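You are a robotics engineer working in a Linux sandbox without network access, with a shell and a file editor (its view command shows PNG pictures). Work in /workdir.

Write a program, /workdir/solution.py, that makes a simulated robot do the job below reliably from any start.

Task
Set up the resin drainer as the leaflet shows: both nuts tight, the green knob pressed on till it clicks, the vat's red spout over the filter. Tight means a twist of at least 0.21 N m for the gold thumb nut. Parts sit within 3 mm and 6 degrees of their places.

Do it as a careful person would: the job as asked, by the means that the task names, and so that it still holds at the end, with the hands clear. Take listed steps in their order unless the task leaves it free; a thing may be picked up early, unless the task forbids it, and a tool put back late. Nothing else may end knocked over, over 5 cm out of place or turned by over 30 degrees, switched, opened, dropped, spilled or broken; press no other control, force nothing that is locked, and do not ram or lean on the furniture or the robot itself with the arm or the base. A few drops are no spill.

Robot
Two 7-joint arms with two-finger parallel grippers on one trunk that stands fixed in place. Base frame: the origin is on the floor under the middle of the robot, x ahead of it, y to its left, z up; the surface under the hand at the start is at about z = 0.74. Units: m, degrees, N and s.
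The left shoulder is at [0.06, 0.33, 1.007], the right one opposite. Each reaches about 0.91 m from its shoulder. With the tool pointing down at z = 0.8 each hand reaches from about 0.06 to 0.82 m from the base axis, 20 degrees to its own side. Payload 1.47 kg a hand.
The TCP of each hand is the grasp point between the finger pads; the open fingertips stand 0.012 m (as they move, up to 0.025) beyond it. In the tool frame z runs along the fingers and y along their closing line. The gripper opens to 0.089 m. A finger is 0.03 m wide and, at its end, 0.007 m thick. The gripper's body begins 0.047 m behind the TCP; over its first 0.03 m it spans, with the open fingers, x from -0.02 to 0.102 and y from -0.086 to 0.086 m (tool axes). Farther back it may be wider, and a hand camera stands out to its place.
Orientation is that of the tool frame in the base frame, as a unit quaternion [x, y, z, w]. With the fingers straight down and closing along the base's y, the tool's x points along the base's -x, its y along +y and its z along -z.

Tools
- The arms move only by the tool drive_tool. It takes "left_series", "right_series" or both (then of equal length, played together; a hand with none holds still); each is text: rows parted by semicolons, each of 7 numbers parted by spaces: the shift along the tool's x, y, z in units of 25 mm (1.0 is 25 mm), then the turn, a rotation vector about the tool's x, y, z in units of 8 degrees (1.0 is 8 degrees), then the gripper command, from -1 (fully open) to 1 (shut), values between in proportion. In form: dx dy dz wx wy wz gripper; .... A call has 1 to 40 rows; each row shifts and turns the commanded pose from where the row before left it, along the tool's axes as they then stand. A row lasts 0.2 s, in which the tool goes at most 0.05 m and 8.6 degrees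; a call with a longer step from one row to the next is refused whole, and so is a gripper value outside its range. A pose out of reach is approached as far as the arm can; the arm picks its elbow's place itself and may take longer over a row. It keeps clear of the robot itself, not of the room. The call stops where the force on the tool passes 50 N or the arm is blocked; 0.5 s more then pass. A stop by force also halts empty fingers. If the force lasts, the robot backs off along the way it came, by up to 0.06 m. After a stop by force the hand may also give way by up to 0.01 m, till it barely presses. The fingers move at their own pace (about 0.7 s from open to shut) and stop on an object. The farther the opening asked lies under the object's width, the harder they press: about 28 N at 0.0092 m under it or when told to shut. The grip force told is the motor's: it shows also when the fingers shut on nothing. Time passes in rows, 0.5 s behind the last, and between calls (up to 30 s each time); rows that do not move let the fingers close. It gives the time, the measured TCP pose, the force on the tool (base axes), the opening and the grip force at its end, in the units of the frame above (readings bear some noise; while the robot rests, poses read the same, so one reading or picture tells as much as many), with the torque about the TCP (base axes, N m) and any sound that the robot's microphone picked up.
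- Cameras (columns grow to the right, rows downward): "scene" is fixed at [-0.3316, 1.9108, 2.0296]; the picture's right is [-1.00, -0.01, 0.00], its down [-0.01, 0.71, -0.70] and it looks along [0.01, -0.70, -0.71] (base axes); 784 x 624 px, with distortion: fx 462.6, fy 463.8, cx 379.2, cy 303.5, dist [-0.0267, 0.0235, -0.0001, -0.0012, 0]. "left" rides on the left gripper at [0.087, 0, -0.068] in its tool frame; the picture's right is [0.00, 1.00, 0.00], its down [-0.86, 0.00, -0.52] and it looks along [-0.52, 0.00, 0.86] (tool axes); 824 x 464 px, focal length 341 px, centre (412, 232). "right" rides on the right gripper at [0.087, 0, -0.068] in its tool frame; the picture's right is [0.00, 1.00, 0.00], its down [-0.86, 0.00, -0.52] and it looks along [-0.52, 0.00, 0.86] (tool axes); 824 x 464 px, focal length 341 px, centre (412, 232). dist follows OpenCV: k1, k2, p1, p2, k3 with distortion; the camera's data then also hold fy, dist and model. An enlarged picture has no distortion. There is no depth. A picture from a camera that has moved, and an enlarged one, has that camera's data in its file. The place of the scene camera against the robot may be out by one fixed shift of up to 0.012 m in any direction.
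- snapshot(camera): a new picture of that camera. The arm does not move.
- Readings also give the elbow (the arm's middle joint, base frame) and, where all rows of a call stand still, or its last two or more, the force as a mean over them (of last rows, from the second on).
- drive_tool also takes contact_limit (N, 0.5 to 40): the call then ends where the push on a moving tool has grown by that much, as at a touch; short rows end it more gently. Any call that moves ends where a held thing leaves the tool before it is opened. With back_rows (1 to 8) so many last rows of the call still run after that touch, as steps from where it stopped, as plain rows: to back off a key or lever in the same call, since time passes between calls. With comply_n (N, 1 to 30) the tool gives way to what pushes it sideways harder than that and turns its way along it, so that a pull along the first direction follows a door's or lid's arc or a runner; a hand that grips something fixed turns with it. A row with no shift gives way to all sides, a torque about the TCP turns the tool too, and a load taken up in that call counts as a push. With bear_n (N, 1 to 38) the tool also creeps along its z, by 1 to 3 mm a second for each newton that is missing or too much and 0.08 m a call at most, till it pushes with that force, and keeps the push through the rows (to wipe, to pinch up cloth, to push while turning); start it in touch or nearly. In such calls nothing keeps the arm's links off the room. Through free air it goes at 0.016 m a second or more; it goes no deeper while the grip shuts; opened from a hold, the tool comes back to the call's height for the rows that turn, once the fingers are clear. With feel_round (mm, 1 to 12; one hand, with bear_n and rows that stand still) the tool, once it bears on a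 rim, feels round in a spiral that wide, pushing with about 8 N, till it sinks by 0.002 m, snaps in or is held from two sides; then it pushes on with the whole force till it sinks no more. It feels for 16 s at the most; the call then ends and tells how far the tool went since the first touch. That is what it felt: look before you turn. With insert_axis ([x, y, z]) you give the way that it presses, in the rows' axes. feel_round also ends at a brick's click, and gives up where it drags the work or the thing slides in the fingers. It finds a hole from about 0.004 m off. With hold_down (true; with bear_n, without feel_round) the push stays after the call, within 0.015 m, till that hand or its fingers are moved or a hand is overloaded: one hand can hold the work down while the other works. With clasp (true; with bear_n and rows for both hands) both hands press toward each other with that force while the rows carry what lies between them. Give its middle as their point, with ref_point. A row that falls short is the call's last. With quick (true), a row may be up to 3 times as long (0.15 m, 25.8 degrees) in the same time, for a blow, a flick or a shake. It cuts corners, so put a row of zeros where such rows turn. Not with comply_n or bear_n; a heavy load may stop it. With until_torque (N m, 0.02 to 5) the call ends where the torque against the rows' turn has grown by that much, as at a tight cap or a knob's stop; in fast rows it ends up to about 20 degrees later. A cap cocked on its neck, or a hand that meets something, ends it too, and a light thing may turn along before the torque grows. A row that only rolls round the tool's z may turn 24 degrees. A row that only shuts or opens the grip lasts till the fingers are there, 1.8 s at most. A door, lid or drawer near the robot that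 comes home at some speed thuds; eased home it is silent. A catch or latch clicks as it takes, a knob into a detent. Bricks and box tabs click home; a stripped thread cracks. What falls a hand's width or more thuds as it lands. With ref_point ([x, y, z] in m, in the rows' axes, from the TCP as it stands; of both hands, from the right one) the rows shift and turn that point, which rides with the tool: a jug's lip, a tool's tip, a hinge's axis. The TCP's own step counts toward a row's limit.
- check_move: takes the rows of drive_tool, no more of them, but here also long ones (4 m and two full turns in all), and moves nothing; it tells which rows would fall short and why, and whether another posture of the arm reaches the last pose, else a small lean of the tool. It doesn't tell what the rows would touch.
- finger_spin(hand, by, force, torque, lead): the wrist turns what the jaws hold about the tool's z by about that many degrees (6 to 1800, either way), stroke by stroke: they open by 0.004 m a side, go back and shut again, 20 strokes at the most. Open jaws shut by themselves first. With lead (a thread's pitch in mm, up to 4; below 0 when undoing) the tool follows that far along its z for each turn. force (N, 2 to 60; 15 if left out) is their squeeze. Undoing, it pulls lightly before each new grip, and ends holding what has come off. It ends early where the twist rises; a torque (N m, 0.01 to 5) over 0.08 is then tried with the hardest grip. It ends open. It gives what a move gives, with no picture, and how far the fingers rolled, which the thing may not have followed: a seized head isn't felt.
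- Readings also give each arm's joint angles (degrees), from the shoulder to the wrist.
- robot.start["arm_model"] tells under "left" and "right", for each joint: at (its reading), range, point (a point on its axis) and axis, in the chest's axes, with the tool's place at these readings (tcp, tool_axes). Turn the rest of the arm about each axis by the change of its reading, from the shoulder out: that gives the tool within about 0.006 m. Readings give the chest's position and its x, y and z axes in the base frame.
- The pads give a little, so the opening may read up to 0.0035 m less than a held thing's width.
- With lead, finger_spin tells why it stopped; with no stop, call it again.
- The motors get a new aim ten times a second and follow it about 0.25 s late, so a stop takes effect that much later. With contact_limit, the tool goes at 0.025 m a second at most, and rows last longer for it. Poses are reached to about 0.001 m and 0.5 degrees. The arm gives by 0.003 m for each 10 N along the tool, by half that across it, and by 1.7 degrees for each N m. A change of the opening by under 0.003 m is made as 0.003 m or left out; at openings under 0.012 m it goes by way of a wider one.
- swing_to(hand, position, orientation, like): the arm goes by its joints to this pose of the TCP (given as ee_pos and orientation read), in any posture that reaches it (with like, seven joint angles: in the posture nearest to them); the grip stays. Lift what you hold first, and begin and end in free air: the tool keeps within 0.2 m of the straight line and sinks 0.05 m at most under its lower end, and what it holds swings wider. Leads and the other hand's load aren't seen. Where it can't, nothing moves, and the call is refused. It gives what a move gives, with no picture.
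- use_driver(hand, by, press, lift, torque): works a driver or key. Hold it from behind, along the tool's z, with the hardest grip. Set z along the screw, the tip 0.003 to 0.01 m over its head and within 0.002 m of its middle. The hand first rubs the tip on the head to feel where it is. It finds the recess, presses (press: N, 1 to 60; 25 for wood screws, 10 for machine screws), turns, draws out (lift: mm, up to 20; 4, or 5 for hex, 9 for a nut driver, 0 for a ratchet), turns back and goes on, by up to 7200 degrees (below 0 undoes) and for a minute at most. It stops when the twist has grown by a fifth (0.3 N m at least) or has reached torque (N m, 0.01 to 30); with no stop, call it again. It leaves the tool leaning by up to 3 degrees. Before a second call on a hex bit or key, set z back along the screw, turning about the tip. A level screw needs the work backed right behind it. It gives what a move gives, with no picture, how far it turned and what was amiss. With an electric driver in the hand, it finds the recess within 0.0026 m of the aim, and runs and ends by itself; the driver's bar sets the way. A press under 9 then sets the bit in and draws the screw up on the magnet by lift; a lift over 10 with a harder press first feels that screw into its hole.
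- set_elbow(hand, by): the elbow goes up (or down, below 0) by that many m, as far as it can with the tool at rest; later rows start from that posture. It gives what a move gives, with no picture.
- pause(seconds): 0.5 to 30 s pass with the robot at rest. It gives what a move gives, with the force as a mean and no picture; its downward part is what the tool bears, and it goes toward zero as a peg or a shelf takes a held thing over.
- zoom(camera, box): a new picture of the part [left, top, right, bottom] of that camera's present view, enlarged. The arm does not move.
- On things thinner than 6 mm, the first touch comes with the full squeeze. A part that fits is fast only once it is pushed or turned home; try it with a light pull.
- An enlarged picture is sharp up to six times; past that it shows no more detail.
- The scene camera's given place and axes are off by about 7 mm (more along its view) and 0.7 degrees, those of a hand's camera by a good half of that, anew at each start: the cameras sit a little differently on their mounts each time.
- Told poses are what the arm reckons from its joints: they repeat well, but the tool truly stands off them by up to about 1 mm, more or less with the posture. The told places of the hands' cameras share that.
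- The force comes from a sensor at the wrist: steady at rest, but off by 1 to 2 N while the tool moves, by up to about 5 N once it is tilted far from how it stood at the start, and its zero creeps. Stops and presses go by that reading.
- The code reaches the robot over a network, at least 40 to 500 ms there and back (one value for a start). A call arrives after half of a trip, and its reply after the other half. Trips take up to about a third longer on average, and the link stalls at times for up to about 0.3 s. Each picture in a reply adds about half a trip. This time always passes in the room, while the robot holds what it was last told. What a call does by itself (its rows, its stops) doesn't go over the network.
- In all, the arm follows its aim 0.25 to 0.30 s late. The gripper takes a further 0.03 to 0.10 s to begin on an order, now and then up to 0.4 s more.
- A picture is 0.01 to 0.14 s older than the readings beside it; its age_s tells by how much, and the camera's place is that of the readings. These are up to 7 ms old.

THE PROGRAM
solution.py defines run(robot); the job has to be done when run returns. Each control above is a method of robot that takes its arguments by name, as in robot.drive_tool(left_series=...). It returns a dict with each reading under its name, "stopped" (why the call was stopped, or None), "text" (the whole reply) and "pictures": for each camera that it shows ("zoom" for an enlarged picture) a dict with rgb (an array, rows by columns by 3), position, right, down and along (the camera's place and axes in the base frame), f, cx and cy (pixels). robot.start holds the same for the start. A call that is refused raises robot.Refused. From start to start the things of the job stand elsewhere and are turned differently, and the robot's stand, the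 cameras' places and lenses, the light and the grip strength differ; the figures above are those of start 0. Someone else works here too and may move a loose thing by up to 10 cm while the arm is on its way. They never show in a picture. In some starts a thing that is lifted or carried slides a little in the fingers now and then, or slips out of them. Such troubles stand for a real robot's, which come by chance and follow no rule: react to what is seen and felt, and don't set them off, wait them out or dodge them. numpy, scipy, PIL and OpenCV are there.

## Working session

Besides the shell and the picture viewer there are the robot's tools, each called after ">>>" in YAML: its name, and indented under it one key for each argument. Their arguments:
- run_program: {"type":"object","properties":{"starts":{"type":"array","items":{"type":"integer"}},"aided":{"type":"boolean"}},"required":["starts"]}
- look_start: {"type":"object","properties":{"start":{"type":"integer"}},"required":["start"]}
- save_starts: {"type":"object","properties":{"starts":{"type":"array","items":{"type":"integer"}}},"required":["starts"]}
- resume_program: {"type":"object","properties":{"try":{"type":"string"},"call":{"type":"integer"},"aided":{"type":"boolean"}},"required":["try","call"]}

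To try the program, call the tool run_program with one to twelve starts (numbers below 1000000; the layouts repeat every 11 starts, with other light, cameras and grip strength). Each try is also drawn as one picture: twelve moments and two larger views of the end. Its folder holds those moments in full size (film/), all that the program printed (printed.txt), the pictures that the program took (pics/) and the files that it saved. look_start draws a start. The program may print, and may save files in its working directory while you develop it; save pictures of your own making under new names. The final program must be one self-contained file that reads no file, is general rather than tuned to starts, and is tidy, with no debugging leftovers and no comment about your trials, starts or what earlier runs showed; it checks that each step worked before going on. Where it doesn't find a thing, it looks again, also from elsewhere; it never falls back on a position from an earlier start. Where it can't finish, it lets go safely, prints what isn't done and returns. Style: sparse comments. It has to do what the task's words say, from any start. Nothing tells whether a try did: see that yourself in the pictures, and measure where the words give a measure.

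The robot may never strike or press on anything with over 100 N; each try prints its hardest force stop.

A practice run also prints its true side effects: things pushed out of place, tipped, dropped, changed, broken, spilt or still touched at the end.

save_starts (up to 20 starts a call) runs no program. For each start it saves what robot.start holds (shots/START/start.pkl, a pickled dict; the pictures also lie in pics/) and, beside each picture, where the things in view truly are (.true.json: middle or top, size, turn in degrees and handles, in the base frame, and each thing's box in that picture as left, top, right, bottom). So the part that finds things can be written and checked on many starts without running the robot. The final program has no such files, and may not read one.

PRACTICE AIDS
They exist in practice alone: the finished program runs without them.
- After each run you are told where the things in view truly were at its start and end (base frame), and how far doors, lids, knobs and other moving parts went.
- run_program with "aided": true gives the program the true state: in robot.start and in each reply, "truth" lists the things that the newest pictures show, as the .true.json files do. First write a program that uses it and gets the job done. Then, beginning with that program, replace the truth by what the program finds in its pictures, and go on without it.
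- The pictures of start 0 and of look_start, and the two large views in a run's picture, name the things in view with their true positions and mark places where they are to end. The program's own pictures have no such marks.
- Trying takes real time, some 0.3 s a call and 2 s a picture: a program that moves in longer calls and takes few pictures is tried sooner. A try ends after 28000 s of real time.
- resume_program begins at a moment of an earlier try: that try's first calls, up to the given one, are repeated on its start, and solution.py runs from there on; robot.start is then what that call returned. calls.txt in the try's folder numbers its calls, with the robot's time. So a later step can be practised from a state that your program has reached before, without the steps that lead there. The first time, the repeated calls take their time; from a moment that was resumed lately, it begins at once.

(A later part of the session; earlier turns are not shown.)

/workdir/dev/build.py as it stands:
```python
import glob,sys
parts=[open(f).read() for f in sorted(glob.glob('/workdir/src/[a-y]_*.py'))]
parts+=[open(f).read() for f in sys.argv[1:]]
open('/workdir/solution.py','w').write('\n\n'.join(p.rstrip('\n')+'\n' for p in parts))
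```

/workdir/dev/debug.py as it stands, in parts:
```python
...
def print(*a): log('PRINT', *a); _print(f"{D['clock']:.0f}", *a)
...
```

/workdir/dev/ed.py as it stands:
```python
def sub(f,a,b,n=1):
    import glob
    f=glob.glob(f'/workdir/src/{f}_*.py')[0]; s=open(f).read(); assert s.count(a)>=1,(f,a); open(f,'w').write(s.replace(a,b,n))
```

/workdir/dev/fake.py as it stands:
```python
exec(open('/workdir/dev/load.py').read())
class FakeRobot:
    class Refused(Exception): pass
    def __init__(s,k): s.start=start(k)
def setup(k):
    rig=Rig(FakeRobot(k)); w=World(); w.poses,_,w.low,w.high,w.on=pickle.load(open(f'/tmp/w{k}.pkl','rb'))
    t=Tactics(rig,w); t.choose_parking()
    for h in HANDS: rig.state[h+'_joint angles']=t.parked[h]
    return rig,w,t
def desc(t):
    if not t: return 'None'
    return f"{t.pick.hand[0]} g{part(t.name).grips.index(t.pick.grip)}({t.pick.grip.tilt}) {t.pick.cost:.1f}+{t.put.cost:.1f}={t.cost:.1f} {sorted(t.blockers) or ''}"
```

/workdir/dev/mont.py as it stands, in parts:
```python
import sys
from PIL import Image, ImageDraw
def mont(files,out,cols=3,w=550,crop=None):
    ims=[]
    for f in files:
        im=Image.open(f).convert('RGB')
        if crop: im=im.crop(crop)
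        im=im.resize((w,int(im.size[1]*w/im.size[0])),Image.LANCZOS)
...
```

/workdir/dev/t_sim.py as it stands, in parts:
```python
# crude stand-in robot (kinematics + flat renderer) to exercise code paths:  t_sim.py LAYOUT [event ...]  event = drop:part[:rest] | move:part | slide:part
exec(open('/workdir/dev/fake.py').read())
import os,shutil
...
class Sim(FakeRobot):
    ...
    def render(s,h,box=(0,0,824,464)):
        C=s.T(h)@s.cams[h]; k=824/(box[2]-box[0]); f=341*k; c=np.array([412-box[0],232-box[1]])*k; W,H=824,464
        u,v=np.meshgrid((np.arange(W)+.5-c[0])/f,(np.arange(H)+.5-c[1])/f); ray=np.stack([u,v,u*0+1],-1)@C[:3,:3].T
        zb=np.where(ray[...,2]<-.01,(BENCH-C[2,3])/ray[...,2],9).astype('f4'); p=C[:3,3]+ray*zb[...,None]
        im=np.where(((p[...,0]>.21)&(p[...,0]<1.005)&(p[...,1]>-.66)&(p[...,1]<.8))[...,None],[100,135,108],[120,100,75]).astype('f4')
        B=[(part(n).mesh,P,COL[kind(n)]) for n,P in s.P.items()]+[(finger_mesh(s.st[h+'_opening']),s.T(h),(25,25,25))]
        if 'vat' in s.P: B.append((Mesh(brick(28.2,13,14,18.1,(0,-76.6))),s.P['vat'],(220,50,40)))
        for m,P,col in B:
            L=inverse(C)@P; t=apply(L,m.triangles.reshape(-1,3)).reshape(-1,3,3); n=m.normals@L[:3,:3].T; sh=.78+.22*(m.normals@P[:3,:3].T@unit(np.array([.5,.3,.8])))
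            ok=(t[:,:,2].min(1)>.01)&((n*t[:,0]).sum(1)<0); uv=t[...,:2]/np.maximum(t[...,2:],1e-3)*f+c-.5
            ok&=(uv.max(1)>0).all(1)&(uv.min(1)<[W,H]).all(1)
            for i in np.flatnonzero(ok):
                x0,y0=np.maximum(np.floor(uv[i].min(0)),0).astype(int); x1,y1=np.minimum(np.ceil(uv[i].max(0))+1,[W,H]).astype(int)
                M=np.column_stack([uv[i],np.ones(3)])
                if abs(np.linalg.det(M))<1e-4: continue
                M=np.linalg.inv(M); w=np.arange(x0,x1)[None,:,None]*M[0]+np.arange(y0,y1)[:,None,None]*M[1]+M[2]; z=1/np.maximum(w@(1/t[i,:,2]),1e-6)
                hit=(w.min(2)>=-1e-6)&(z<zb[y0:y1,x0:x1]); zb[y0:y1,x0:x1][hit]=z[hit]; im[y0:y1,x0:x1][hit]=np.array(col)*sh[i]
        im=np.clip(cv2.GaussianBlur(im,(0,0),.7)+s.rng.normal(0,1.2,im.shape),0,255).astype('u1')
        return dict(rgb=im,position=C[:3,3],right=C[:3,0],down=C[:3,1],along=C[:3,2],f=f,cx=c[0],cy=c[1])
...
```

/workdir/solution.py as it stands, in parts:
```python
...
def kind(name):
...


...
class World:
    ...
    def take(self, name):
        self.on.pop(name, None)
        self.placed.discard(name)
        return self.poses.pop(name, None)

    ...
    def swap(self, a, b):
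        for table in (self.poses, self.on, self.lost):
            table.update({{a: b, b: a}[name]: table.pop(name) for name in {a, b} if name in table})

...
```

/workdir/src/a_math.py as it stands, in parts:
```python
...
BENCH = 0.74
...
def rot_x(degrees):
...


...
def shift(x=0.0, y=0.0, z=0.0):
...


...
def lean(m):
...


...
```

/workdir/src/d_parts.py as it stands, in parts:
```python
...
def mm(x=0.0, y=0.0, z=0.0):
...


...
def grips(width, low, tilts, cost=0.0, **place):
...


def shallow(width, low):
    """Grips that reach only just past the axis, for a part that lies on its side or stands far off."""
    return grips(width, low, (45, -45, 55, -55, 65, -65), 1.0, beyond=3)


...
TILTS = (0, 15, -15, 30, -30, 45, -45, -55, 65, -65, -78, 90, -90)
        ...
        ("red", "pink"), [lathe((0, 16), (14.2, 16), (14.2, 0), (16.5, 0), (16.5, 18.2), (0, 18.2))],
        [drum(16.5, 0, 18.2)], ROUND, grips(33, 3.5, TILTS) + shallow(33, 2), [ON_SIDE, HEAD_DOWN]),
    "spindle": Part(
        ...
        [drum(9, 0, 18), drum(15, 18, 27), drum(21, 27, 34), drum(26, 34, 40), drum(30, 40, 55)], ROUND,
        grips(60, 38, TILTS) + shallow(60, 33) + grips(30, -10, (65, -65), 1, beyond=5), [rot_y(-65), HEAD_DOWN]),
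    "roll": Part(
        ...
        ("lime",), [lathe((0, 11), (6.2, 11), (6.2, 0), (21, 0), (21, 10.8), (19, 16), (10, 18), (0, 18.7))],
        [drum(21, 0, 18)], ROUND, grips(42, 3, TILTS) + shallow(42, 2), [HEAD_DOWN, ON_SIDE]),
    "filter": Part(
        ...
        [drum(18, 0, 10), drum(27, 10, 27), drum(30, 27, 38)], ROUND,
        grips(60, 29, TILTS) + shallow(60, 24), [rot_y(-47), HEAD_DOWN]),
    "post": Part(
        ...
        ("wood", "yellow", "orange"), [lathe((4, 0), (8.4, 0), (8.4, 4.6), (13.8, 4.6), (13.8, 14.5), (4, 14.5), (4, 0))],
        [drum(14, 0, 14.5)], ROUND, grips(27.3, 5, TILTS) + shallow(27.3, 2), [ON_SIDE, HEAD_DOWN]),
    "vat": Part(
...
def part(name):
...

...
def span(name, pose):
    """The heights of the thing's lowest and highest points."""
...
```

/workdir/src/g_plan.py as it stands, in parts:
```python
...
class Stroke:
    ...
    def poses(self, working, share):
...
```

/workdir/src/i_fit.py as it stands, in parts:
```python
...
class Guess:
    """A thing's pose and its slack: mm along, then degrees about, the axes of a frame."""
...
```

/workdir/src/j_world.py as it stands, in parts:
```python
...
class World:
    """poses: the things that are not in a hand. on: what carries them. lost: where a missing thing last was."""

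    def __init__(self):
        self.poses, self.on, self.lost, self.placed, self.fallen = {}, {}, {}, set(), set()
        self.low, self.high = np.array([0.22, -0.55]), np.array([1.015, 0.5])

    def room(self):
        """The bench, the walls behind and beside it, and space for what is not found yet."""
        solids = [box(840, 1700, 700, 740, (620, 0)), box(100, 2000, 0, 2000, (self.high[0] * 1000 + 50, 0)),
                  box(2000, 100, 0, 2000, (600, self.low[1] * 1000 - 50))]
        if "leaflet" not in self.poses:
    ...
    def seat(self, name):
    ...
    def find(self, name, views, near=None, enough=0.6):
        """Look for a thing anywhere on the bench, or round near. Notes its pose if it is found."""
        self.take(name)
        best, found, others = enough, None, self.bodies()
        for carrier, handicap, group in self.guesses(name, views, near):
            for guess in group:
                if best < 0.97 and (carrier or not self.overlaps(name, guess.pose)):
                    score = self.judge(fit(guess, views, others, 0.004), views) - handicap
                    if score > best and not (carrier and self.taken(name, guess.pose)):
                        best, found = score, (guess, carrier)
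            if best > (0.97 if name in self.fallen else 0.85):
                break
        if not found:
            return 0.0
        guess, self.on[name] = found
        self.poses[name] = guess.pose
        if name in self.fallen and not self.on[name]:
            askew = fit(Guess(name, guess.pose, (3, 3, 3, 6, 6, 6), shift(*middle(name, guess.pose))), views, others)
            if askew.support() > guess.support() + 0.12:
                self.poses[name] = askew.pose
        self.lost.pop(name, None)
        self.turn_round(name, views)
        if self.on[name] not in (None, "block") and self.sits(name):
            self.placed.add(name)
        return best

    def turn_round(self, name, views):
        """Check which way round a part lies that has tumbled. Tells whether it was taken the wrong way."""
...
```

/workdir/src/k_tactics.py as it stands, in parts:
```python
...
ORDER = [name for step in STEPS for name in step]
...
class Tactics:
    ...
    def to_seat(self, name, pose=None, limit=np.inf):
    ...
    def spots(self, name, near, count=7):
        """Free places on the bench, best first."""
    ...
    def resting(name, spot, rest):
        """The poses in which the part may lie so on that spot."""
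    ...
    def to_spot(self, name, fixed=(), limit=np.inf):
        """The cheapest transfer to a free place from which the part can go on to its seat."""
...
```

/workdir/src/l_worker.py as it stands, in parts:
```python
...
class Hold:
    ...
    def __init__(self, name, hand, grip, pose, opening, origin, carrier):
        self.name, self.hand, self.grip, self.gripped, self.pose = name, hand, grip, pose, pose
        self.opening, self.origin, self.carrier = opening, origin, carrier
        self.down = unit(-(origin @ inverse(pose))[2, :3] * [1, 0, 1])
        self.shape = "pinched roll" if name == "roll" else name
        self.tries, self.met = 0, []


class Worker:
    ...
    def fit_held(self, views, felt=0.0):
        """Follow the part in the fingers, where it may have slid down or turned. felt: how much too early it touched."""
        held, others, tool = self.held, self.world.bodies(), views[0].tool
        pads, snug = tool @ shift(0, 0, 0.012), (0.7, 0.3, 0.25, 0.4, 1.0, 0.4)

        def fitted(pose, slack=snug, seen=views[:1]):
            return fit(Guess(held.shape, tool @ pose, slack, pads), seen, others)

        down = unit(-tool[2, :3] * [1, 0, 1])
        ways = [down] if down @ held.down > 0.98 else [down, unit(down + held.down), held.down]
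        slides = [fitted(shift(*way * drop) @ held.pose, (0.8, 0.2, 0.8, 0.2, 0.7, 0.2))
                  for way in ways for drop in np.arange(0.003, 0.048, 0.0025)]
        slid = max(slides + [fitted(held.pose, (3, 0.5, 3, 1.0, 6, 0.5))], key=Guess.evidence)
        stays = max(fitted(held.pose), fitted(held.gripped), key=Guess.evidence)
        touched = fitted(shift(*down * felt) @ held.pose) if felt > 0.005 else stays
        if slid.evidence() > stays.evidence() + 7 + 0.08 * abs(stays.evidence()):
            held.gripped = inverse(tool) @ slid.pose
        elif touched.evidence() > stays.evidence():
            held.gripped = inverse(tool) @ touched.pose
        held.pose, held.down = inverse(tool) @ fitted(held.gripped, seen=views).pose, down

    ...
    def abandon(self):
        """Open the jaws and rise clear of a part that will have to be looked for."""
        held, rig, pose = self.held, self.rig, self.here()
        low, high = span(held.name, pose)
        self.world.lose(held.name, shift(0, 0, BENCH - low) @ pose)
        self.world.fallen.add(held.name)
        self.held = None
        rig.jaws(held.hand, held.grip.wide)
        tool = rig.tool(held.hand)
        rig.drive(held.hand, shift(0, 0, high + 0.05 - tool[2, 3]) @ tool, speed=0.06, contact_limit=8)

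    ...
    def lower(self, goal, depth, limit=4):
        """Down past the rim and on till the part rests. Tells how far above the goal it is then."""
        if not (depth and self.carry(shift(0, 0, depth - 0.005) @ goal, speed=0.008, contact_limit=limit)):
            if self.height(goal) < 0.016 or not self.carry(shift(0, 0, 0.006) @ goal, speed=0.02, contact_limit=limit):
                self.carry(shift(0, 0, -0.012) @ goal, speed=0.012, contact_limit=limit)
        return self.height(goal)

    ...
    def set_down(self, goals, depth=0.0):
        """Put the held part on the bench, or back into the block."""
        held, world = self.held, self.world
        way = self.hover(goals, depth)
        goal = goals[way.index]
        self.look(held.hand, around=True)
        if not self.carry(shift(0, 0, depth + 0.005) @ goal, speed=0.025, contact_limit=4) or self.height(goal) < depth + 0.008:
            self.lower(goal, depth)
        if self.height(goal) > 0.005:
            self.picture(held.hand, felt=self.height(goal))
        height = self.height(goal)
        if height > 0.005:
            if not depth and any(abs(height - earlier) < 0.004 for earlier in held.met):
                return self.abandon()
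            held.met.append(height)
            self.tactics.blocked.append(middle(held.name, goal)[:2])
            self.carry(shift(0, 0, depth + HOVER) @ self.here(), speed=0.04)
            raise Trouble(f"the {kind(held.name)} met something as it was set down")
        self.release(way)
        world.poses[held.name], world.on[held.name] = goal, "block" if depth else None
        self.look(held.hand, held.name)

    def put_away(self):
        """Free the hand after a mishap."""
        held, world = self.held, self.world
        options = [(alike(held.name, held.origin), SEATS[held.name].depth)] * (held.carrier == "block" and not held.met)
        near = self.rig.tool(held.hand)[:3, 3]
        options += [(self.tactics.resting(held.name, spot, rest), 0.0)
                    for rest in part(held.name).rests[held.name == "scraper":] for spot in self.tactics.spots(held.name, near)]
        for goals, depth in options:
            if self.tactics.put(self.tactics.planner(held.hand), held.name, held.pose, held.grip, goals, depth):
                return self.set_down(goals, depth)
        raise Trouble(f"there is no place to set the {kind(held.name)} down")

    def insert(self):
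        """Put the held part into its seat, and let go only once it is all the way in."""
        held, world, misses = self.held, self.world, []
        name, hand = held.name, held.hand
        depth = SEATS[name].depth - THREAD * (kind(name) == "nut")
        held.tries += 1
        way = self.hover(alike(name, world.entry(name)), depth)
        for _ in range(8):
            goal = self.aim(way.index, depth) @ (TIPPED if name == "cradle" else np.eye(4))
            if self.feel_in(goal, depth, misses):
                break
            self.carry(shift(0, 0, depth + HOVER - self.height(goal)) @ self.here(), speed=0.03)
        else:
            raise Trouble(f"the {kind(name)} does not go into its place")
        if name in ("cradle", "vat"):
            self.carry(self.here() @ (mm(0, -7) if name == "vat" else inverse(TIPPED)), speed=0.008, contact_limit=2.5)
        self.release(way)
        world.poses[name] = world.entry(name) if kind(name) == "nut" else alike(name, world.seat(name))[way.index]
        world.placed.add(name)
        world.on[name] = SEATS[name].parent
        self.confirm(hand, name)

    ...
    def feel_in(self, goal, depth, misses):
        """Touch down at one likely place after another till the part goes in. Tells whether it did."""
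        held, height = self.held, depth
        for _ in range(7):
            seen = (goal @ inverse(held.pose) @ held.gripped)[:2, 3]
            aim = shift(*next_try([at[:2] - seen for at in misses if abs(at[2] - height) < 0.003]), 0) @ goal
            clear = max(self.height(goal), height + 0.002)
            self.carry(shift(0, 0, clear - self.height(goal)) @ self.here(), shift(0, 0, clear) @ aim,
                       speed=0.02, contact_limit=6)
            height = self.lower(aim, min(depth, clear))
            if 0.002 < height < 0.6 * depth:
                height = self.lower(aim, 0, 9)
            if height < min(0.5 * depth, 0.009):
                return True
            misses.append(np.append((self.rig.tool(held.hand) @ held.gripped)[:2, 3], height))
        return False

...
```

View /tmp/m.png

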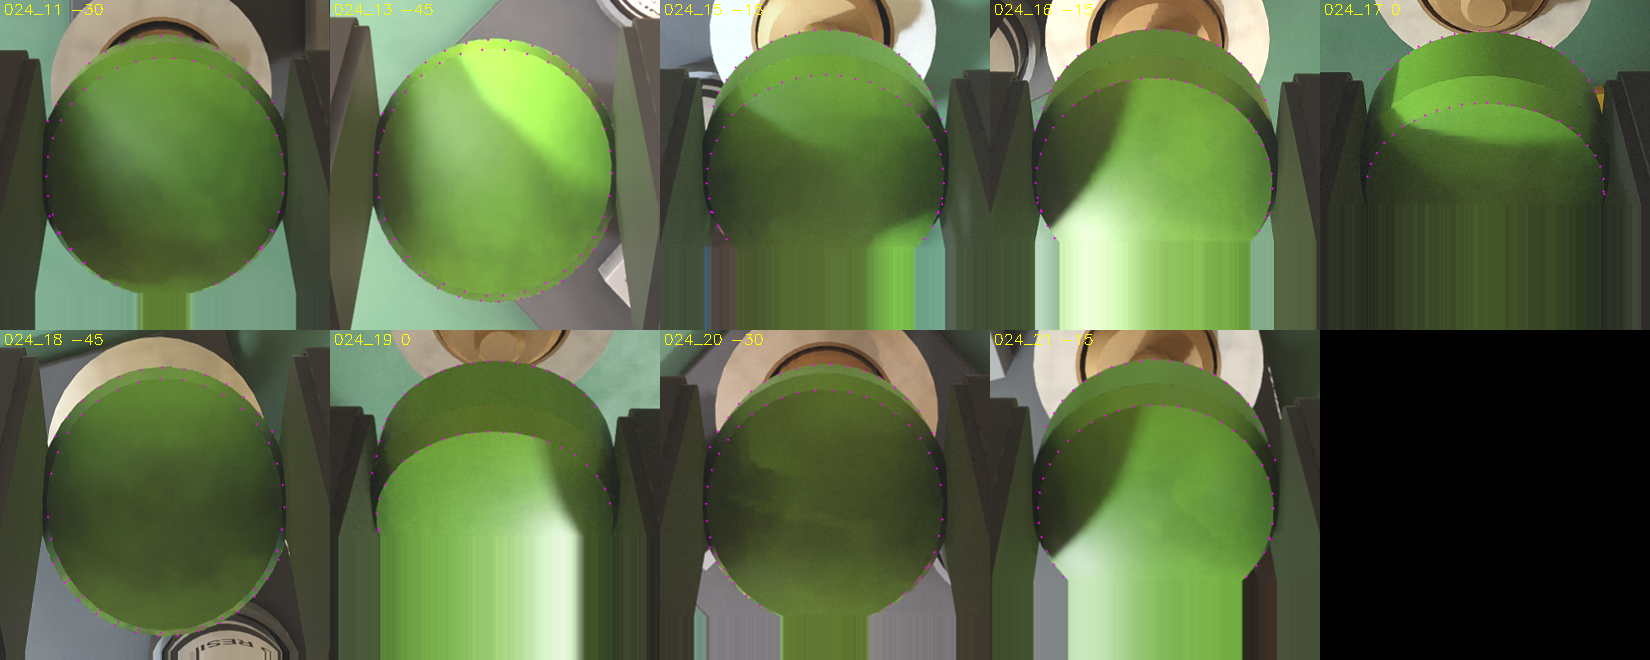

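```bash
cd /workdir; cat > /tmp/e4.py <<'E'
exec(open('/workdir/dev/ed.py').read())
sub('l','''        self.tries, self.met = 0, []
''','''        self.tries, self.met, self.may_turn = 0, [], part(name).mesh.radius > 0.06
''')
sub('l','''        slid = max(slides + [fitted(held.pose, (3, 0.5, 3, 1.0, 6, 0.5))], key=Guess.evidence)
''','''        slid = max(slides + [fitted(held.pose, (3, 0.5, 3, 1.0, 6, 0.5))] * held.may_turn, key=Guess.evidence)
''')
sub('l','''            if self.feel_in(goal, depth, misses):
                break
''','''            if self.feel_in(goal, depth, misses):
                break
            held.may_turn = True
''')
sub('l','''        options += [(self.tactics.resting(held.name, spot, rest), 0.0)
                    for rest in part(held.name).rests[held.name == "scraper":] for spot in self.tactics.spots(held.name, near)]
''','''        options += [(mm(z=gap) @ self.tactics.resting(held.name, spot, rest), 0.0) for gap in (0, 4, 8)
                    for rest in part(held.name).rests[held.name == "scraper":] for spot in self.tactics.spots(held.name, near)]
''')
sub('l','''        world.poses[held.name], world.on[held.name] = goal, "block" if depth else None
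''','''        world.poses[held.name] = goal if depth else shift(0, 0, BENCH - span(held.name, goal)[0]) @ goal
        world.on[held.name] = "block" if depth else None
''')
E
python3 /tmp/e4.py
cat > /tmp/a.py <<'E'
exec(open('/workdir/dev/fake.py').read())
for L in map(int,sys.argv[1:]):
  for name in ('cap','knob','nut1','funnel','filter','vat'):
    rig,w,t=setup(L)
    for e in ORDER[:ORDER.index(name)]: w.poses[e]=w.seat(e); w.placed.add(e)
    sp=list(t.spots(name,np.array([.6,0,0])))
    for r,rest in enumerate(part(name).rests[1:],1):
        w.poses[name]=shift(*sp[2],BENCH)@rest; t0=time.process_time(); a=t.to_seat(name); b=None if a else t.to_spot(name)
        print(L,name,r,round(lean(rest)),sp[2],'direct',desc(a),'| via',desc(b),b and round(lean(b.goal)),round(time.process_time()-t0))
E
export OMP_NUM_THREADS=1; (python3 /tmp/a.py 0 > /tmp/o1 2>&1 &); python3 /tmp/a.py 4 > /tmp/o2 2>&1; sleep 20; cat /tmp/o1 /tmp/o2
```

```text
0 cap 1 90 [ 0.31 -0.02] direct r g18(-65) 3.7+1.1=4.8  | via None None 1
0 cap 2 180 [ 0.31 -0.02] direct None | via None None 1
0 knob 1 180 [0.43 0.36] direct None | via None None 1
0 knob 2 90 [0.43 0.36] direct r g16(-55) 3.7+1.3=5.0  | via None None 1
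0 nut1 1 90 [0.43 0.26] direct r g18(-65) 3.9+0.7=4.6  | via None None 1
0 nut1 2 180 [0.43 0.26] direct None | via None None 1
0 funnel 1 65 [0.29 0.  ] direct l g6(-45) 2.0+0.5=2.5  | via None None 2
0 funnel 2 180 [0.29 0.  ] direct None | via None None 2
0 filter 1 47 [0.43 0.38] direct r g2(-15) 1.7+0.8=2.6  | via None None 1
0 filter 2 180 [0.43 0.38] direct None | via None None 1
0 vat 1 180 [0.41 0.32] direct None | via None None 2
4 cap 1 90 [ 0.53 -0.3 ] direct l g16(-55) 4.1+0.5=4.6  | via None None 1
4 cap 2 180 [ 0.53 -0.3 ] direct None | via None None 2
4 knob 1 180 [0.43 0.44] direct None | via None None 1
4 knob 2 90 [0.43 0.44] direct l g14(-45) 3.6+1.5=5.1  | via None None 1
4 nut1 1 90 [ 0.43 -0.3 ] direct l g16(-55) 3.6+0.7=4.3  | via None None 1
4 nut1 2 180 [ 0.43 -0.3 ] direct None | via None None 1
4 funnel 1 65 [0.35 0.38] direct r g6(-45) 2.6+0.5=3.1  | via None None 1
4 funnel 2 180 [0.35 0.38] direct None | via None None 1
4 filter 1 47 [0.43 0.44] direct l g2(-15) 1.6+1.1=2.6  | via None None 1
4 filter 2 180 [0.43 0.44] direct None | via None None 1
4 vat 1 180 [ 0.43 -0.36] direct None | via None None 2
```

```bash
cd /workdir; cat > /tmp/e5.py <<'E'
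exec(open('/workdir/dev/ed.py').read())
sub('d','''def shallow(width, low):
    """Grips that reach only just past the axis, for a part that lies on its side or stands far off."""
    return grips(width, low, (45, -45, 55, -55, 65, -65), 1.0, beyond=3)
''','''def shallow(width, low, cost=1.0, **place):
    """Grips that reach only just past the axis, for a part that lies on its side or stands far off."""
    return grips(width, low, (45, -45, 55, -55, 65, -65), cost, beyond=3, **place)


def from_below(width, top):
    """The same for a part that lies on its head."""
    return shallow(width, 2, 2.0, at=mm(z=top) @ rot_x(180))
''')
sub('d','''grips(33, 3.5, TILTS) + shallow(33, 2), [ON''','''grips(33, 3.5, TILTS) + shallow(33, 2) + from_below(33, 18.2), [ON''')
sub('d','''grips(42, 3, TILTS) + shallow(42, 2), [HEAD''','''grips(42, 3, TILTS) + shallow(42, 2) + from_below(42, 18.7), [HEAD''')
sub('d','''grips(27.3, 5, TILTS) + shallow(27.3, 2), [ON''','''grips(27.3, 5, TILTS) + shallow(27.3, 2) + from_below(27.3, 14.5), [ON''')
sub('d','''+ grips(30, -10, (65, -65), 1, beyond=5), [rot''','''+ grips(30, -10, (65, -65), 1, beyond=5) + from_below(60, 55), [rot''')
sub('d','''+ shallow(60, 24), [rot''','''+ shallow(60, 24) + from_below(60, 38.2), [rot''')
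E
python3 /tmp/e5.py; sed -i "s/enumerate(part(name).rests\[1:\],1):/[(r,x) for r,x in enumerate(part(name).rests) if lean(x)>170]:/; s/,'filter','vat')/,'filter')/" /tmp/a.py
export OMP_NUM_THREADS=1; (python3 /tmp/a.py 0 > /tmp/o1 2>&1 &); python3 /tmp/a.py 4 > /tmp/o2 2>&1; sleep 10; cat /tmp/o1 /tmp/o2; python3 dev/lg.py 024_19 495 530 | head
```

```text
0 cap 2 180 [ 0.31 -0.02] direct None | via r g22(-55) 4.4+0.7=9.3  90 14
0 knob 1 180 [0.43 0.36] direct None | via l g20(-45) 4.1+0.7=9.4  90 14
0 nut1 2 180 [0.43 0.26] direct None | via l g22(-55) 4.5+0.6=9.5  90 5
0 funnel 2 180 [0.29 0.  ] direct None | via None None 21
0 filter 2 180 [0.43 0.38] direct None | via None None 13
4 cap 2 180 [ 0.53 -0.3 ] direct None | via l g22(-55) 4.8+0.6=9.7  90 14
4 knob 1 180 [0.43 0.44] direct None | via l g20(-45) 4.1+0.8=9.3  90 15
4 nut1 2 180 [ 0.43 -0.3 ] direct None | via r g22(-55) 4.7+0.7=9.7  90 5
4 funnel 2 180 [0.35 0.38] direct None | via None None 20
4 filter 2 180 [0.43 0.44] direct None | via None None 16
 499.6 PRINT the nut has slipped out of the fingers; trying again
 499.6 > search ==== nut1
 501.1 < find nut1 1.20 [ 0.67 -0.49 0.75] on None T[-0.6 -0.5 0.2]
 501.1 > fetch nut1 r g0(0) 0.8+0.2=1.1 to [ 0.61 -0.19]
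```

```bash
cd /workdir; sed -i 's/\[rot_y(-65), HEAD_DOWN\]/[rot_y(-65), HEAD_DOWN, ON_SIDE]/; s/\[rot_y(-47), HEAD_DOWN\]/[rot_y(-47), HEAD_DOWN, ON_SIDE]/' src/d_parts.py; sed -i "s/('cap','knob','nut1','funnel','filter')/('funnel','filter')/" /tmp/a.py
export OMP_NUM_THREADS=1; python3 /tmp/a.py 0; (timeout 500 python3 dev/t_sim.py 0 drop:nut:2 slide:scraper drop:post:1 > /tmp/s0.txt 2>&1 &) ; timeout 500 python3 dev/t_sim.py 7 drop:knob:1 slide:post move:bottle drop:funnel:2 slide:roll > /tmp/s4.txt 2>&1; sleep 5; cat /tmp/s0.txt /tmp/s4.txt
```

```text
0 funnel 2 180 [0.29 0.  ] direct None | via l g22(-45) 4.0+0.6=7.4  90 22
0 filter 2 180 [0.43 0.38] direct None | via l g20(-45) 4.1+0.6=7.7  90 17
CRASH src/l_worker.py", line 110, in fit_held
    slid = max(slides + [fitted(held.pose, (3, 0.5, 3, 1.0, 6, 0.5))] * held.may_turn, key=Guess.evidence)
                        ~~~~~~~~~~~~~~~~~~~~~~~~~~~~~~~~~~~~~~~~~~~~~~^~~~~~~~~~~~~~~
TypeError: can't multiply sequence by non-int of type 'numpy.bool'

CRASH src/l_worker.py", line 110, in fit_held
    slid = max(slides + [fitted(held.pose, (3, 0.5, 3, 1.0, 6, 0.5))] * held.may_turn, key=Guess.evidence)
                        ~~~~~~~~~~~~~~~~~~~~~~~~~~~~~~~~~~~~~~~~~~~~~~^~~~~~~~~~~~~~~
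TypeError: can't multiply sequence by non-int of type 'numpy.bool'
```

```bash
cd /workdir; cat > /tmp/e6.py <<'E'
exec(open('/workdir/dev/ed.py').read())
sub('l','''        slid = max(slides + [fitted(held.pose, (3, 0.5, 3, 1.0, 6, 0.5))] * held.may_turn, key=Guess.evidence)
''','''        if held.may_turn:
            slides.append(fitted(held.pose, (3, 0.5, 3, 1.0, 6, 0.5)))
        slid = max(slides, key=Guess.evidence)
''')
E
python3 /tmp/e6.py
export OMP_NUM_THREADS=1; (timeout 560 python3 dev/t_sim.py 0 drop:nut:2 slide:scraper drop:post:1 > /tmp/s0.txt 2>&1 &) ; timeout 560 python3 dev/t_sim.py 7 drop:knob:1 slide:post move:bottle drop:funnel:2 slide:roll > /tmp/s4.txt 2>&1; sleep 5; cat /tmp/s0.txt /tmp/s4.txt
```

```text
76 the post has slipped out of the fingers; trying again
667 the nut has slipped out of the fingers; trying again
974 the nut is not seen to sit right; trying again
980 the nut can't be taken where it seems to be; trying again
1019 the nut is not seen to sit right; trying again
1183 The drainer is set up.
101 the bottle is not where it was; trying again
198 the funnel has slipped out of the fingers; trying again
323 the roll is not seen to sit right; trying again
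385 the roll is nowhere to be seen; trying again
427 the roll is nowhere to be seen; trying again
490 the roll is nowhere to be seen; trying again
544 the roll is nowhere to be seen; trying again
604 the roll is nowhere to be seen; trying again
667 the roll is nowhere to be seen; trying again
700 there is no free route for the right arm
718 the roll is nowhere to be seen; trying again
757 there is no free route for the right arm
775 the roll is nowhere to be seen; trying again
832 the roll is nowhere to be seen; trying again
886 the roll is nowhere to be seen; trying again
934 the roll is nowhere to be seen; trying again
982 the roll is nowhere to be seen; trying again
985 Not done: roll, filter, knob, post1, post2, cradle, nut1, nut2, vat
```

```bash
cd /workdir; python3 dev/lg.py /tmp/sim0/log.txt 665 1030 -a | grep -v "#" | grep -v "refit.*\(base\|post\|cradle\|block\|vat\) " | cut -c1-130 | awk 'NR<32 || /PRINT|fetch|find|FLIP|confirm|wrench|tighten/' | head -60;  python3 dev/lg.py /tmp/sim7/log.txt 290 330 -a | grep -v "#" | cut -c1-130
```

```text
 666.6 PRINT the nut has slipped out of the fingers; trying again
 666.6 > search ==== nut1
 669.6 < find nut1 1.16 [ 0.62 -0.17 0.75] on None
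 669.6 > install ==== nut1
 669.6 > fetch nut1 r g1(15) 1.0+0.4=1.4 to [ 0.68 -0.05]
 672.6 refit v141 nut1 True [0.85] 95 tint 1.00 0.00 64 d[ 0.1 -0.1 0. ] 0.0deg
 675.4 refit v142 nut1 True [0.85] 116 tint 1.00 0.00 64 d[-0.1 -0.1 0. ] 0.0deg
 677.6 refit v143 nut1 True [0.84] 140 tint 1.00 0.00 66 d[-0. -0.1 0. ] 0.0deg
 681.2 held v144 nut1 [41 41 41 41] d[-0. 0. -0.] 0.2deg
 681.2 > insert ==
 687.2 held v145 nut1 [59 59 59 59] d[ 0. 0. -0.] 0.2deg
 687.2 refit v145 post1 True [0.95] 210 tint 0.79 0.00 4 d[ 0. 0.1 -0. ] 0.0deg
 689.6 held v147 nut1 [59 59 59 59] d[-0. -0. -0.] 0.1deg
 689.6 refit v147 post1 True [0.92] 221 tint 0.53 0.00 4 d[ 0.1 -0. -0. ] 0.0deg
 693.6 < lower height 1.0 off [0. 0.]
 693.6 > release ==
 697.0 refit v149 post1 True [0.96] 73 tint 0.00 0.00 0 d[-0.2 0.2 0. ] 0.2deg
 697.0 refit v149 nut1 True [1.0] 99 tint 1.00 0.00 61 d[-0.1 0. 0.7] 0.3deg
 697.0 < confirm nut1 seat d[0.3 0.2 8.7] 169.8deg
 697.0 > screw ==== nut1
 697.0 < wrench ('right' -15 np.float64(172.5))
 703.0 refit v150 nut1 True [0.9] 109 tint 1.00 0.00 36 d[-0.3 -0.2 0.1] 0.0deg
 705.0 refit v151 nut1 True [0.92] 123 tint 1.00 0.00 41 d[0. 0.1 0.1] 0.0deg
 706.8 refit v152 nut1 True [0.91] 141 tint 1.00 0.00 50 d[-0. 0. 0.2] 0.0deg
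 717.2 < circle -172.5 False twist 0.000
 724.4 < circle 172.5 False twist 0.000
 724.4 refit v153 nut1 True [0.91] 142 tint 1.00 0.00 53 d[-0. -0.1 0.1] 0.0deg
 734.8 < circle -172.5 False twist 0.000
 742.0 < circle 172.5 False twist 0.000
 742.0 refit v154 nut1 True [0.9] 141 tint 1.00 0.00 50 d[ 0.1 -0.1 0.1] 0.0deg
 752.4 < circle -172.5 False twist 0.000
 934.0 < tighten (np.float64(-9.001991382164391) np.float64(0.30000000000000004))
 937.2 < confirm nut1 seat d[ 0.3 -1.3 0.8] 0.4deg
 937.2 > fetch nut2 r g1(15) 1.5+0.2=1.7 to [ 0.5 -0.09]
 973.8 PRINT the nut is not seen to sit right; trying again
 979.8 < find nut2 1.01 [ 0.49 -0.08 0.93] on cradle
 979.8 PRINT the nut can't be taken where it seems to be; trying again
 982.8 < find nut2 0.00
 988.8 < find nut2 0.66 [ 0.49 -0.08 0.93] on cradle
 988.8 > fetch nut2 l g0(0) 0.2+0.2=0.5 to [ 0.5 -0.09]
1001.0 < find nut2 0.00
1019.4 PRINT the nut is not seen to sit right; trying again
1025.4 < find nut2 1.10 [ 0.5 -0.09 0.93] on cradle
1025.4 < wrench ('left' 0 np.float64(300.0))
 290.8 refit v68 roll True [0.89] 383 tint 1.00 0.00 7 d[-0. 0. 0.] 0.0deg
 294.4 held v69 roll [31 60 31 31] SLID d[ 4.7 0. -5.6] 0.4deg
 294.4 > insert ==
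 300.4 held v70 roll [-36 51 -36 -36] SLID d[-12.6 -0.2 22.4] 0.1deg
 300.4 refit v70 base True [0.63] 461 tint 0.99 0.00 17 d[ 0.1 -0.1 0. ] 0.0deg
 300.4 refit v70 spindle True [0.76] 146 tint 1.00 0.00 2 d[-0.1 0. -0.4] 165.0deg
 301.8 held v72 roll [52 89 52 52] SLID d[8.3 0.1 1.5] 7.8deg
 301.8 refit v72 spindle None [] 146 tint 0.00 0.00 0 d[0. 0. 0.] 0.0deg
 306.0 held v74 roll [104 104 104 104] d[0.2 0.5 0.1] 0.6deg
 306.0 refit v74 spindle None [] 146 tint 0.00 0.00 0 d[0. 0. 0.] 0.0deg
 319.6 < lower height -12.0 off [ 0. -0.]
 319.6 > release ==
 323.0 refit v76 base True [0.64] 243 tint 1.00 0.00 24 d[-0. 0.1 0. ] 0.0deg
 323.0 refit v76 spindle True [0.63] 184 tint 1.00 0.00 7 d[-0. -0.1 -0. ] 0.1deg
 323.0 refit v76 roll True [0.37] 188 tint 0.63 0.00 8 d[ 2.1 0.4 -2.2] 1.1deg
 323.0 PRINT the roll is not seen to sit right; trying again
 323.0 > search ==== roll
```

```bash
cd /workdir; python3 dev/lg.py /tmp/sim0/log.txt 937 1030 -a | grep -v "#" | cut -c1-130 | head -50; python3 dev/mont.py 2 700 $(ls /tmp/sim0/v17[2-9]*.jpg /tmp/sim0/v18[0-1]*.jpg | tail -6)
```

```text
 937.2 refit v165 base True [0.61] 159 tint 0.90 0.00 19 d[-0.2 -0. 0. ] 0.1deg
 937.2 refit v165 cradle True [0.85] 259 tint 0.99 0.00 21 d[-0.1 0.3 -0.2] 0.3deg
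 937.2 refit v165 post1 True [0.91] 44 tint 0.33 0.00 1 d[ 0.1 -0.4 -0. ] 1.0deg
 937.2 refit v165 nut1 True [0.9] 103 tint 1.00 0.00 34 d[ 0.3 -1.3 0.8] 0.4deg
 937.2 < confirm nut1 seat d[ 0.3 -1.3 0.8] 0.4deg
 937.2 > install ==== nut2
 937.2 > fetch nut2 r g1(15) 1.5+0.2=1.7 to [ 0.5 -0.09]
 944.4 refit v166 nut2 True [0.82] 98 tint 0.99 0.00 66 d[ 1.3 -2.3 0. ] 0.0deg
 944.4 refit v166 vat True [0.62] 520 tint 1.00 0.00 17 d[-1. 0.7 -0. ] 1.2deg
 944.4 refit v166 base True [0.82] 258 tint 1.00 0.00 36 d[ 0.2 0.5 -0. ] 0.0deg
 947.2 refit v167 nut2 True [0.71] 106 tint 0.98 0.02 64 d[ 1.2 -0.5 0. ] 0.0deg
 949.4 refit v168 nut2 True [0.67] 103 tint 0.95 0.04 52 d[ 1.3 -0.8 0. ] 0.0deg
 953.0 held v169 nut2 [25 25 25 25] d[-0.7 0.1 0.1] 0.5deg
 953.0 > insert ==
 962.0 held v170 nut2 [19 19 19 19] d[-0.4 -0.1 0.2] 0.8deg
 962.0 refit v170 base True [1.0] 32 tint 1.00 0.00 1 d[-0. -0.5 0. ] 0.0deg
 962.0 refit v170 cradle True [0.68] 1028 tint 1.00 0.00 38 d[-0. -0.1 0.2] 0.2deg
 962.0 refit v170 post2 True [0.83] 141 tint 0.50 0.00 2 d[-0. 0.2 -0. ] 0.1deg
 964.4 held v172 nut2 [17 17 17 17] d[ 0.2 0. -0.1] 0.8deg
 964.4 refit v172 post2 True [0.82] 106 tint 0.78 0.00 2 d[-0. 0. -0.] 0.0deg
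 970.6 < lower height -10.0 off [-0. 0.]
 970.6 > release ==
 973.8 refit v174 base True [0.91] 79 tint 0.78 0.00 4 d[-0.6 0.7 0. ] 0.2deg
 973.8 refit v174 cradle True [0.77] 502 tint 1.00 0.00 25 d[ 0.4 -0.8 -0.2] 0.4deg
 973.8 refit v174 nut2 True [0.35] 102 tint 0.70 0.29 62 d[-1.3 0.9 -0.2] 0.2deg
 973.8 PRINT the nut is not seen to sit right; trying again
 973.8 > search ==== nut2
 979.8 < find nut2 1.01 [ 0.49 -0.08 0.93] on cradle
 979.8 > install ==== nut2
 979.8 > set_aside ==== nut2
 979.8 PRINT the nut can't be taken where it seems to be; trying again
 979.8 > search ==== nut2
 982.8 < find nut2 0.00
 988.8 < find nut2 0.66 [ 0.49 -0.08 0.93] on cradle
 988.8 > install ==== nut2
 988.8 > fetch nut2 l g0(0) 0.2+0.2=0.5 to [ 0.5 -0.09]
 996.0 refit v178 nut2 True [0.76] 95 tint 0.98 0.01 54 d[-1.6 -2.3 0. ] 0.0deg
 996.0 refit v178 base True [0.65] 328 tint 0.91 0.00 22 d[ 0.7 -0.5 0. ] 0.2deg
 998.8 refit v179 nut2 True [0.6] 122 tint 0.95 0.05 55 d[-0.4 0.3 0. ] 0.0deg
1001.0 refit v180 nut2 True [0.45] 143 tint 0.90 0.08 59 d[0. 0.3 0. ] 0.0deg
1001.0 < find nut2 0.00
1004.6 held v181 nut2 [6 30 6 6] SLID d[-1.9 -0. 4.7] 1.3deg
1004.6 > insert ==
1007.6 held v182 nut2 [32 32 32 32] d[ 0. -0. -0.] 0.2deg
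1007.6 refit v182 base True [0.75] 493 tint 0.99 0.01 24 d[-0.1 -0.1 0. ] 0.1deg
1007.6 refit v182 cradle True [0.94] 1178 tint 1.00 0.00 78 d[-0.4 0.7 0.3] 0.5deg
1007.6 refit v182 post2 True [0.81] 242 tint 0.87 0.00 2 d[ 0.2 -0.2 -0. ] 0.3deg
1010.0 held v184 nut2 [32 32 32 32] d[-0. 0. 0.] 0.0deg
1010.0 refit v184 post2 True [0.82] 201 tint 0.00 0.00 0 d[-0. 0.1 0. ] 0.0deg
1016.2 < lower height -12.0 off [0. 0.]
```

```bash
cd /workdir; sed -i 's/\bname in self.fallen/kind(name) in self.fallen/g' src/j_world.py; sed -i 's/self.world.fallen.add(held.name)/self.world.fallen.add(kind(held.name))/' src/l_worker.py; grep -n fallen src/*.py
cat > /tmp/e7.py <<'E'
exec(open('/workdir/dev/ed.py').read())
sub('l','''shift(0, 0, -0.012) @ goal, speed=0.012''','''shift(0, 0, -0.03) @ goal, speed=0.012''')
sub('l','''            if height < min(0.5 * depth, 0.009):
                return True
''','''            if height < min(0.5 * depth, 0.009):
                return height > -0.028
''')
sub('j','''    """poses: the things that are not in a hand. on: what carries them. lost: where a missing thing last was."""''','''    """poses: the things that are not in a hand. on: what carries them. lost: where a missing thing last was.

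    fallen: the kinds of part that were dropped, and so may lie any way up."""''')
E
python3 /tmp/e7.py
sed -i 's/B=\[(part(n).mesh,P,COL\[kind(n)\])/B=[(part("pinched roll" if n=="roll" and s.held and s.held[1]==n else n).mesh,P,COL[kind(n)])/' dev/t_sim.py
export OMP_NUM_THREADS=1; (timeout 560 python3 dev/t_sim.py 0 drop:nut:2 slide:scraper drop:post:1 > /tmp/s0.txt 2>&1 &) ; timeout 560 python3 dev/t_sim.py 7 drop:knob:1 slide:post move:bottle drop:funnel:2 slide:roll > /tmp/s4.txt 2>&1; sleep 5; cat /tmp/s0.txt /tmp/s4.txt
```

```text
src/j_world.py:14:        self.poses, self.on, self.lost, self.placed, self.fallen = {}, {}, {}, set(), set()
src/j_world.py:123:            if floor and not (kind(name) in self.fallen and floor in self.poses):
src/j_world.py:133:                handicap = 0.0 if k == 0 else 0.03 if kind(name) in self.fallen else 0.3 if kind(name) in STEADY else 0.06
src/j_world.py:147:            if best > (0.97 if kind(name) in self.fallen else 0.85):
src/j_world.py:153:        if kind(name) in self.fallen and not self.on[name]:
src/j_world.py:167:        tumbled = kind(name) in self.fallen or lean(pose) > 10
src/l_worker.py:157:        self.world.fallen.add(kind(held.name))
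76 the post has slipped out of the fingers; trying again
547 the nut has slipped out of the fingers; trying again
826 the nut is not where it was; trying again
854 the nut is not where it was; trying again
885 the nut is not seen to sit right; trying again
926 the nut is not seen to sit right; trying again
966 the fingers did not close properly on the nut; trying again
981 the fingers did not close properly on the nut; trying again
993 the fingers did not close properly on the nut; trying again
1006 the fingers did not close properly on the nut; trying again
1022 the fingers did not close properly on the nut; trying again
1034 the fingers did not close properly on the nut; trying again
1046 the fingers did not close properly on the nut; trying again
1091 the fingers did not close properly on the nut; trying again
1103 the fingers did not close properly on the nut; trying again
1116 the fingers did not close properly on the nut; trying again
1119 Not done: nut2, vat
101 the bottle is not where it was; trying again
198 the funnel has slipped out of the fingers; trying again
384 the knob has slipped out of the fingers; trying again
422 the knob is not where it was; trying again
464 the knob is not seen to sit right; trying again
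910 the vat is not seen to sit right; trying again
941 there is no free route for the right arm
963 The drainer is set up.
```

```bash
cd /workdir; python3 dev/lg.py /tmp/sim0/log.txt 815 970 -a | grep -v "#" | grep -v "refit.*\(base\|post.\|cradle\|block\|vat\) " | cut -c1-120 | head -70;  python3 dev/lg.py /tmp/sim7/log.txt 895 970 -a | grep -v "#" | cut -c1-200 | tail -22
```

```text
 817.8 refit v145 nut1 True [0.87] 103 tint 1.00 0.00 34 d[ 0.4 -1.8 0.6] 0.5deg
 817.8 < confirm nut1 seat d[ 0.4 -1.8 0.6] 0.5deg
 817.8 > install ==== nut2
 817.8 > fetch nut2 r g1(15) 1.6+0.3=1.8 to [ 0.5 -0.09]
 825.0 refit v146 nut2 True [0.88] 98 tint 0.99 0.00 63 d[ 1.3 -2.7 0. ] 0.0deg
 825.0 < turn_round nut2 FLIP [53 30]
 826.2 PRINT the nut is not where it was; trying again
 826.2 > install ==== nut2
 826.2 > set_aside ==== nut2
 826.2 > fetch nut2 r g22(-55) 5.4+0.6=10.1 to [ 0.43 -0.33]
 832.2 refit v147 nut2 True [0.81] 127 tint 1.00 0.00 52 d[-0.1 -0.4 0. ] 0.0deg
 835.0 refit v148 nut2 True [0.78] 158 tint 1.00 0.00 38 d[-0.1 -0. 0. ] 0.0deg
 837.2 refit v149 nut2 True [0.77] 184 tint 1.00 0.00 34 d[-0. -0. 0.] 0.0deg
 840.8 held v150 nut2 [41 41 41 41] d[-0. -0. -0.] 0.3deg
 840.8 > set_down ==
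 846.8 held v151 nut2 [18 18 18 18] d[-0.1 -0. -0. ] 0.2deg
 850.8 < lower height 0.5 off [-0. 0.]
 850.8 > release ==
 854.2 refit v152 nut2 True [0.56] 133 tint 1.00 0.00 51 d[-0.3 -0.5 0. ] 0.2deg
 854.2 < turn_round nut2 FLIP [26 19]
 854.2 PRINT the nut is not where it was; trying again
 854.2 > install ==== nut2
 854.2 > fetch nut2 r g16(-55) 3.0+0.8=3.8 to [ 0.5 -0.09]
 858.4 refit v153 nut2 True [0.68] 94 tint 1.00 0.00 52 d[0. 0. 0.] 0.0deg
 861.2 refit v154 nut2 True [0.71] 113 tint 0.99 0.00 37 d[-0.2 -0.3 0. ] 0.2deg
 863.4 refit v155 nut2 True [0.83] 131 tint 1.00 0.00 34 d[-0.1 -0.1 0. ] 0.3deg
 867.0 held v156 nut2 [34 34 34 34] d[-0. -0. -0.3] 0.0deg
 867.0 > insert ==
 873.0 held v157 nut2 [34 34 34 34] d[ 0.3 0.1 -0.3] 0.4deg
 875.4 held v159 nut2 [31 31 31 31] d[-0. -0. -0.] 0.3deg
 881.8 < lower height -14.9 off [0. 0.]
 881.8 > release ==
 885.2 refit v161 nut2 True [0.8] 107 tint 0.98 0.00 41 d[ 0.1 -2.9 -4.7] 2.1deg
 885.2 PRINT the nut is not seen to sit right; trying again
 885.2 > search ==== nut2
 894.2 < find nut2 0.98 [ 0.5 -0.09 0.93] on cradle
 894.2 > install ==== nut2
 894.2 > fetch nut2 l g10(-78) 3.5+0.4=3.9 to [ 0.5 -0.09]
 901.4 refit v163 nut2 True [0.88] 91 tint 1.00 0.00 60 d[-1.1 0.8 -0. ] 0.0deg
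 904.2 refit v164 nut2 True [0.77] 120 tint 0.98 0.00 53 d[-0. -0.1 0. ] 0.0deg
 906.4 refit v165 nut2 True [0.86] 150 tint 1.00 0.00 45 d[ 0.4 -0.3 0. ] 0.0deg
 910.0 held v166 nut2 [39 39 39 39] d[-0.5 0. 0.5] 1.3deg
 910.0 > insert ==
 913.0 held v167 nut2 [43 43 43 43] d[-0.4 0. 0.3] 0.7deg
 915.4 held v169 nut2 [44 44 44 44] d[ 0. -0. -0.] 0.1deg
 922.2 < lower height -19.1 off [ 0. -0.]
 922.2 > release ==
 925.6 refit v171 nut2 False [0.3] 105 tint 0.62 0.00 67 d[0. 0. 0.] 0.0deg
 925.6 PRINT the nut is not seen to sit right; trying again
 925.6 > search ==== nut2
 937.6 < find nut2 0.00
 952.6 < find nut2 0.78 [ 0.5 -0.09 0.93] on cradle
 952.6 > install ==== nut2
 952.6 > fetch nut2 l g1(15) 1.1+0.4=1.5 to [ 0.5 -0.09]
 956.8 refit v174 nut2 True [0.65] 93 tint 0.98 0.02 53 d[-0.1 -0.1 -0. ] 0.0deg
 959.6 refit v175 nut2 True [0.53] 111 tint 0.97 0.00 56 d[0.2 0. 0. ] 0.0deg
 959.6 < find nut2 0.00
 961.8 refit v176 nut2 True [0.6] 127 tint 0.93 0.04 56 d[ 0.2 -0. 0. ] 0.0deg
 966.0 < find nut2 0.00
 966.0 PRINT the fingers did not close properly on the nut; trying again
 966.0 > install ==== nut2
 966.0 > fetch nut2 l g2(-15) 1.3+0.2=1.6 to [ 0.5 -0.09]
 895.4 held v174 vat [-12 -12 -12 -12] d[-0. 0. 0.] 0.0deg
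 895.4 refit v174 base True [0.57] 113 tint 1.00 0.00 5 d[ 0. -0.1 0. ] 0.2deg
 895.4 refit v174 cradle True [0.78] 224 tint 1.00 0.00 17 d[ 0. -0.2 -0.1] 0.4deg
 897.8 held v175 vat [-11 -11 -11 -11] d[-0. -0. -0.] 0.0deg
 897.8 refit v175 cradle True [0.93] 207 tint 1.00 0.00 10 d[-0.3 0.1 -0. ] 0.0deg
 905.2 < lower height 0.0 off [-0. -0.]
 906.4 > release ==
 909.6 refit v176 base True [0.4] 86 tint 1.00 0.00 5 d[ 1. -0.8 -0. ] 1.5deg
 909.6 < find base 0.00
 909.6 refit v176 cradle True [0.95] 72 tint 1.00 0.00 6 d[-1.4 1.2 0.2] 1.4deg
 909.6 refit v176 vat True [0.4] 377 tint 0.99 0.01 55 d[0.7 1.7 1. ] 0.4deg
 909.6 PRINT the vat is not seen to sit right; trying again
 909.6 > search ==== vat
 915.6 < find vat 0.00
 921.6 < find vat 0.00
 930.6 < find vat 0.00
 940.8 NOROUTE right [[1.0 -46.0 -10.0 121.0 -7.0 104.0 31.0] [-100.0 -70.0 48.0 106.0 42.0 132.0 136.0]] [37.7 40. ] [[0.27 -0.4 1.16] [0.36741977424125827 -0.269200826123291 1.1]]
 940.8 PRINT there is no free route for the right arm
 960.0 < find vat 0.51 [ 0.58 -0.03 0.97] on cradle
 960.0 > finish ==
 963.0 PRINT The drainer is set up.
 963.0 real 156 cpu 154 calls 605 pics 186
```

```bash
cd /workdir; cat > /tmp/e8.py <<'E'
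exec(open('/workdir/dev/ed.py').read())
sub('j','''    fallen: the kinds of part that were dropped, and so may lie any way up."""''','''    fallen: the kinds of part that were dropped. unsure: whether a thing may lie the other way round."""''')
sub('j','''        self.poses, self.on, self.lost, self.placed, self.fallen = {}, {}, {}, set(), set()''','''        self.poses, self.on, self.lost, self.unsure, self.placed, self.fallen = {}, {}, {}, {}, set(), set()''')
sub('j','''        self.on.pop(name, None)
''','''        self.on.pop(name, None)
        self.unsure.pop(name, None)
''')
sub('j','''(self.poses, self.on, self.lost):''','''(self.poses, self.on, self.lost, self.unsure):''')
sub('j','''        self.turn_round(name, views)
''','''        tumbled = kind(name) in self.fallen or lean(guess.pose) > 10
        self.unsure[name] = tumbled and kind(name) in REVERSIBLE and not self.on[name]
        self.turn_round(name, views)
''')
sub('j','''        tumbled = kind(name) in self.fallen or lean(pose) > 10
        if not tumbled or self.on.get(name) or kind(name) not in REVERSIBLE or span(name, flipped)[0] < BENCH - 0.003:
''','''        if not self.unsure.get(name) or span(name, flipped)[0] < BENCH - 0.003:
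''')
E
python3 /tmp/e8.py; python3 dev/build.py dev/debug.py; python3 -c "import ast;ast.parse(open('solution.py').read())"; cp -r src bak/src_1200
```

```text
(no output)
```

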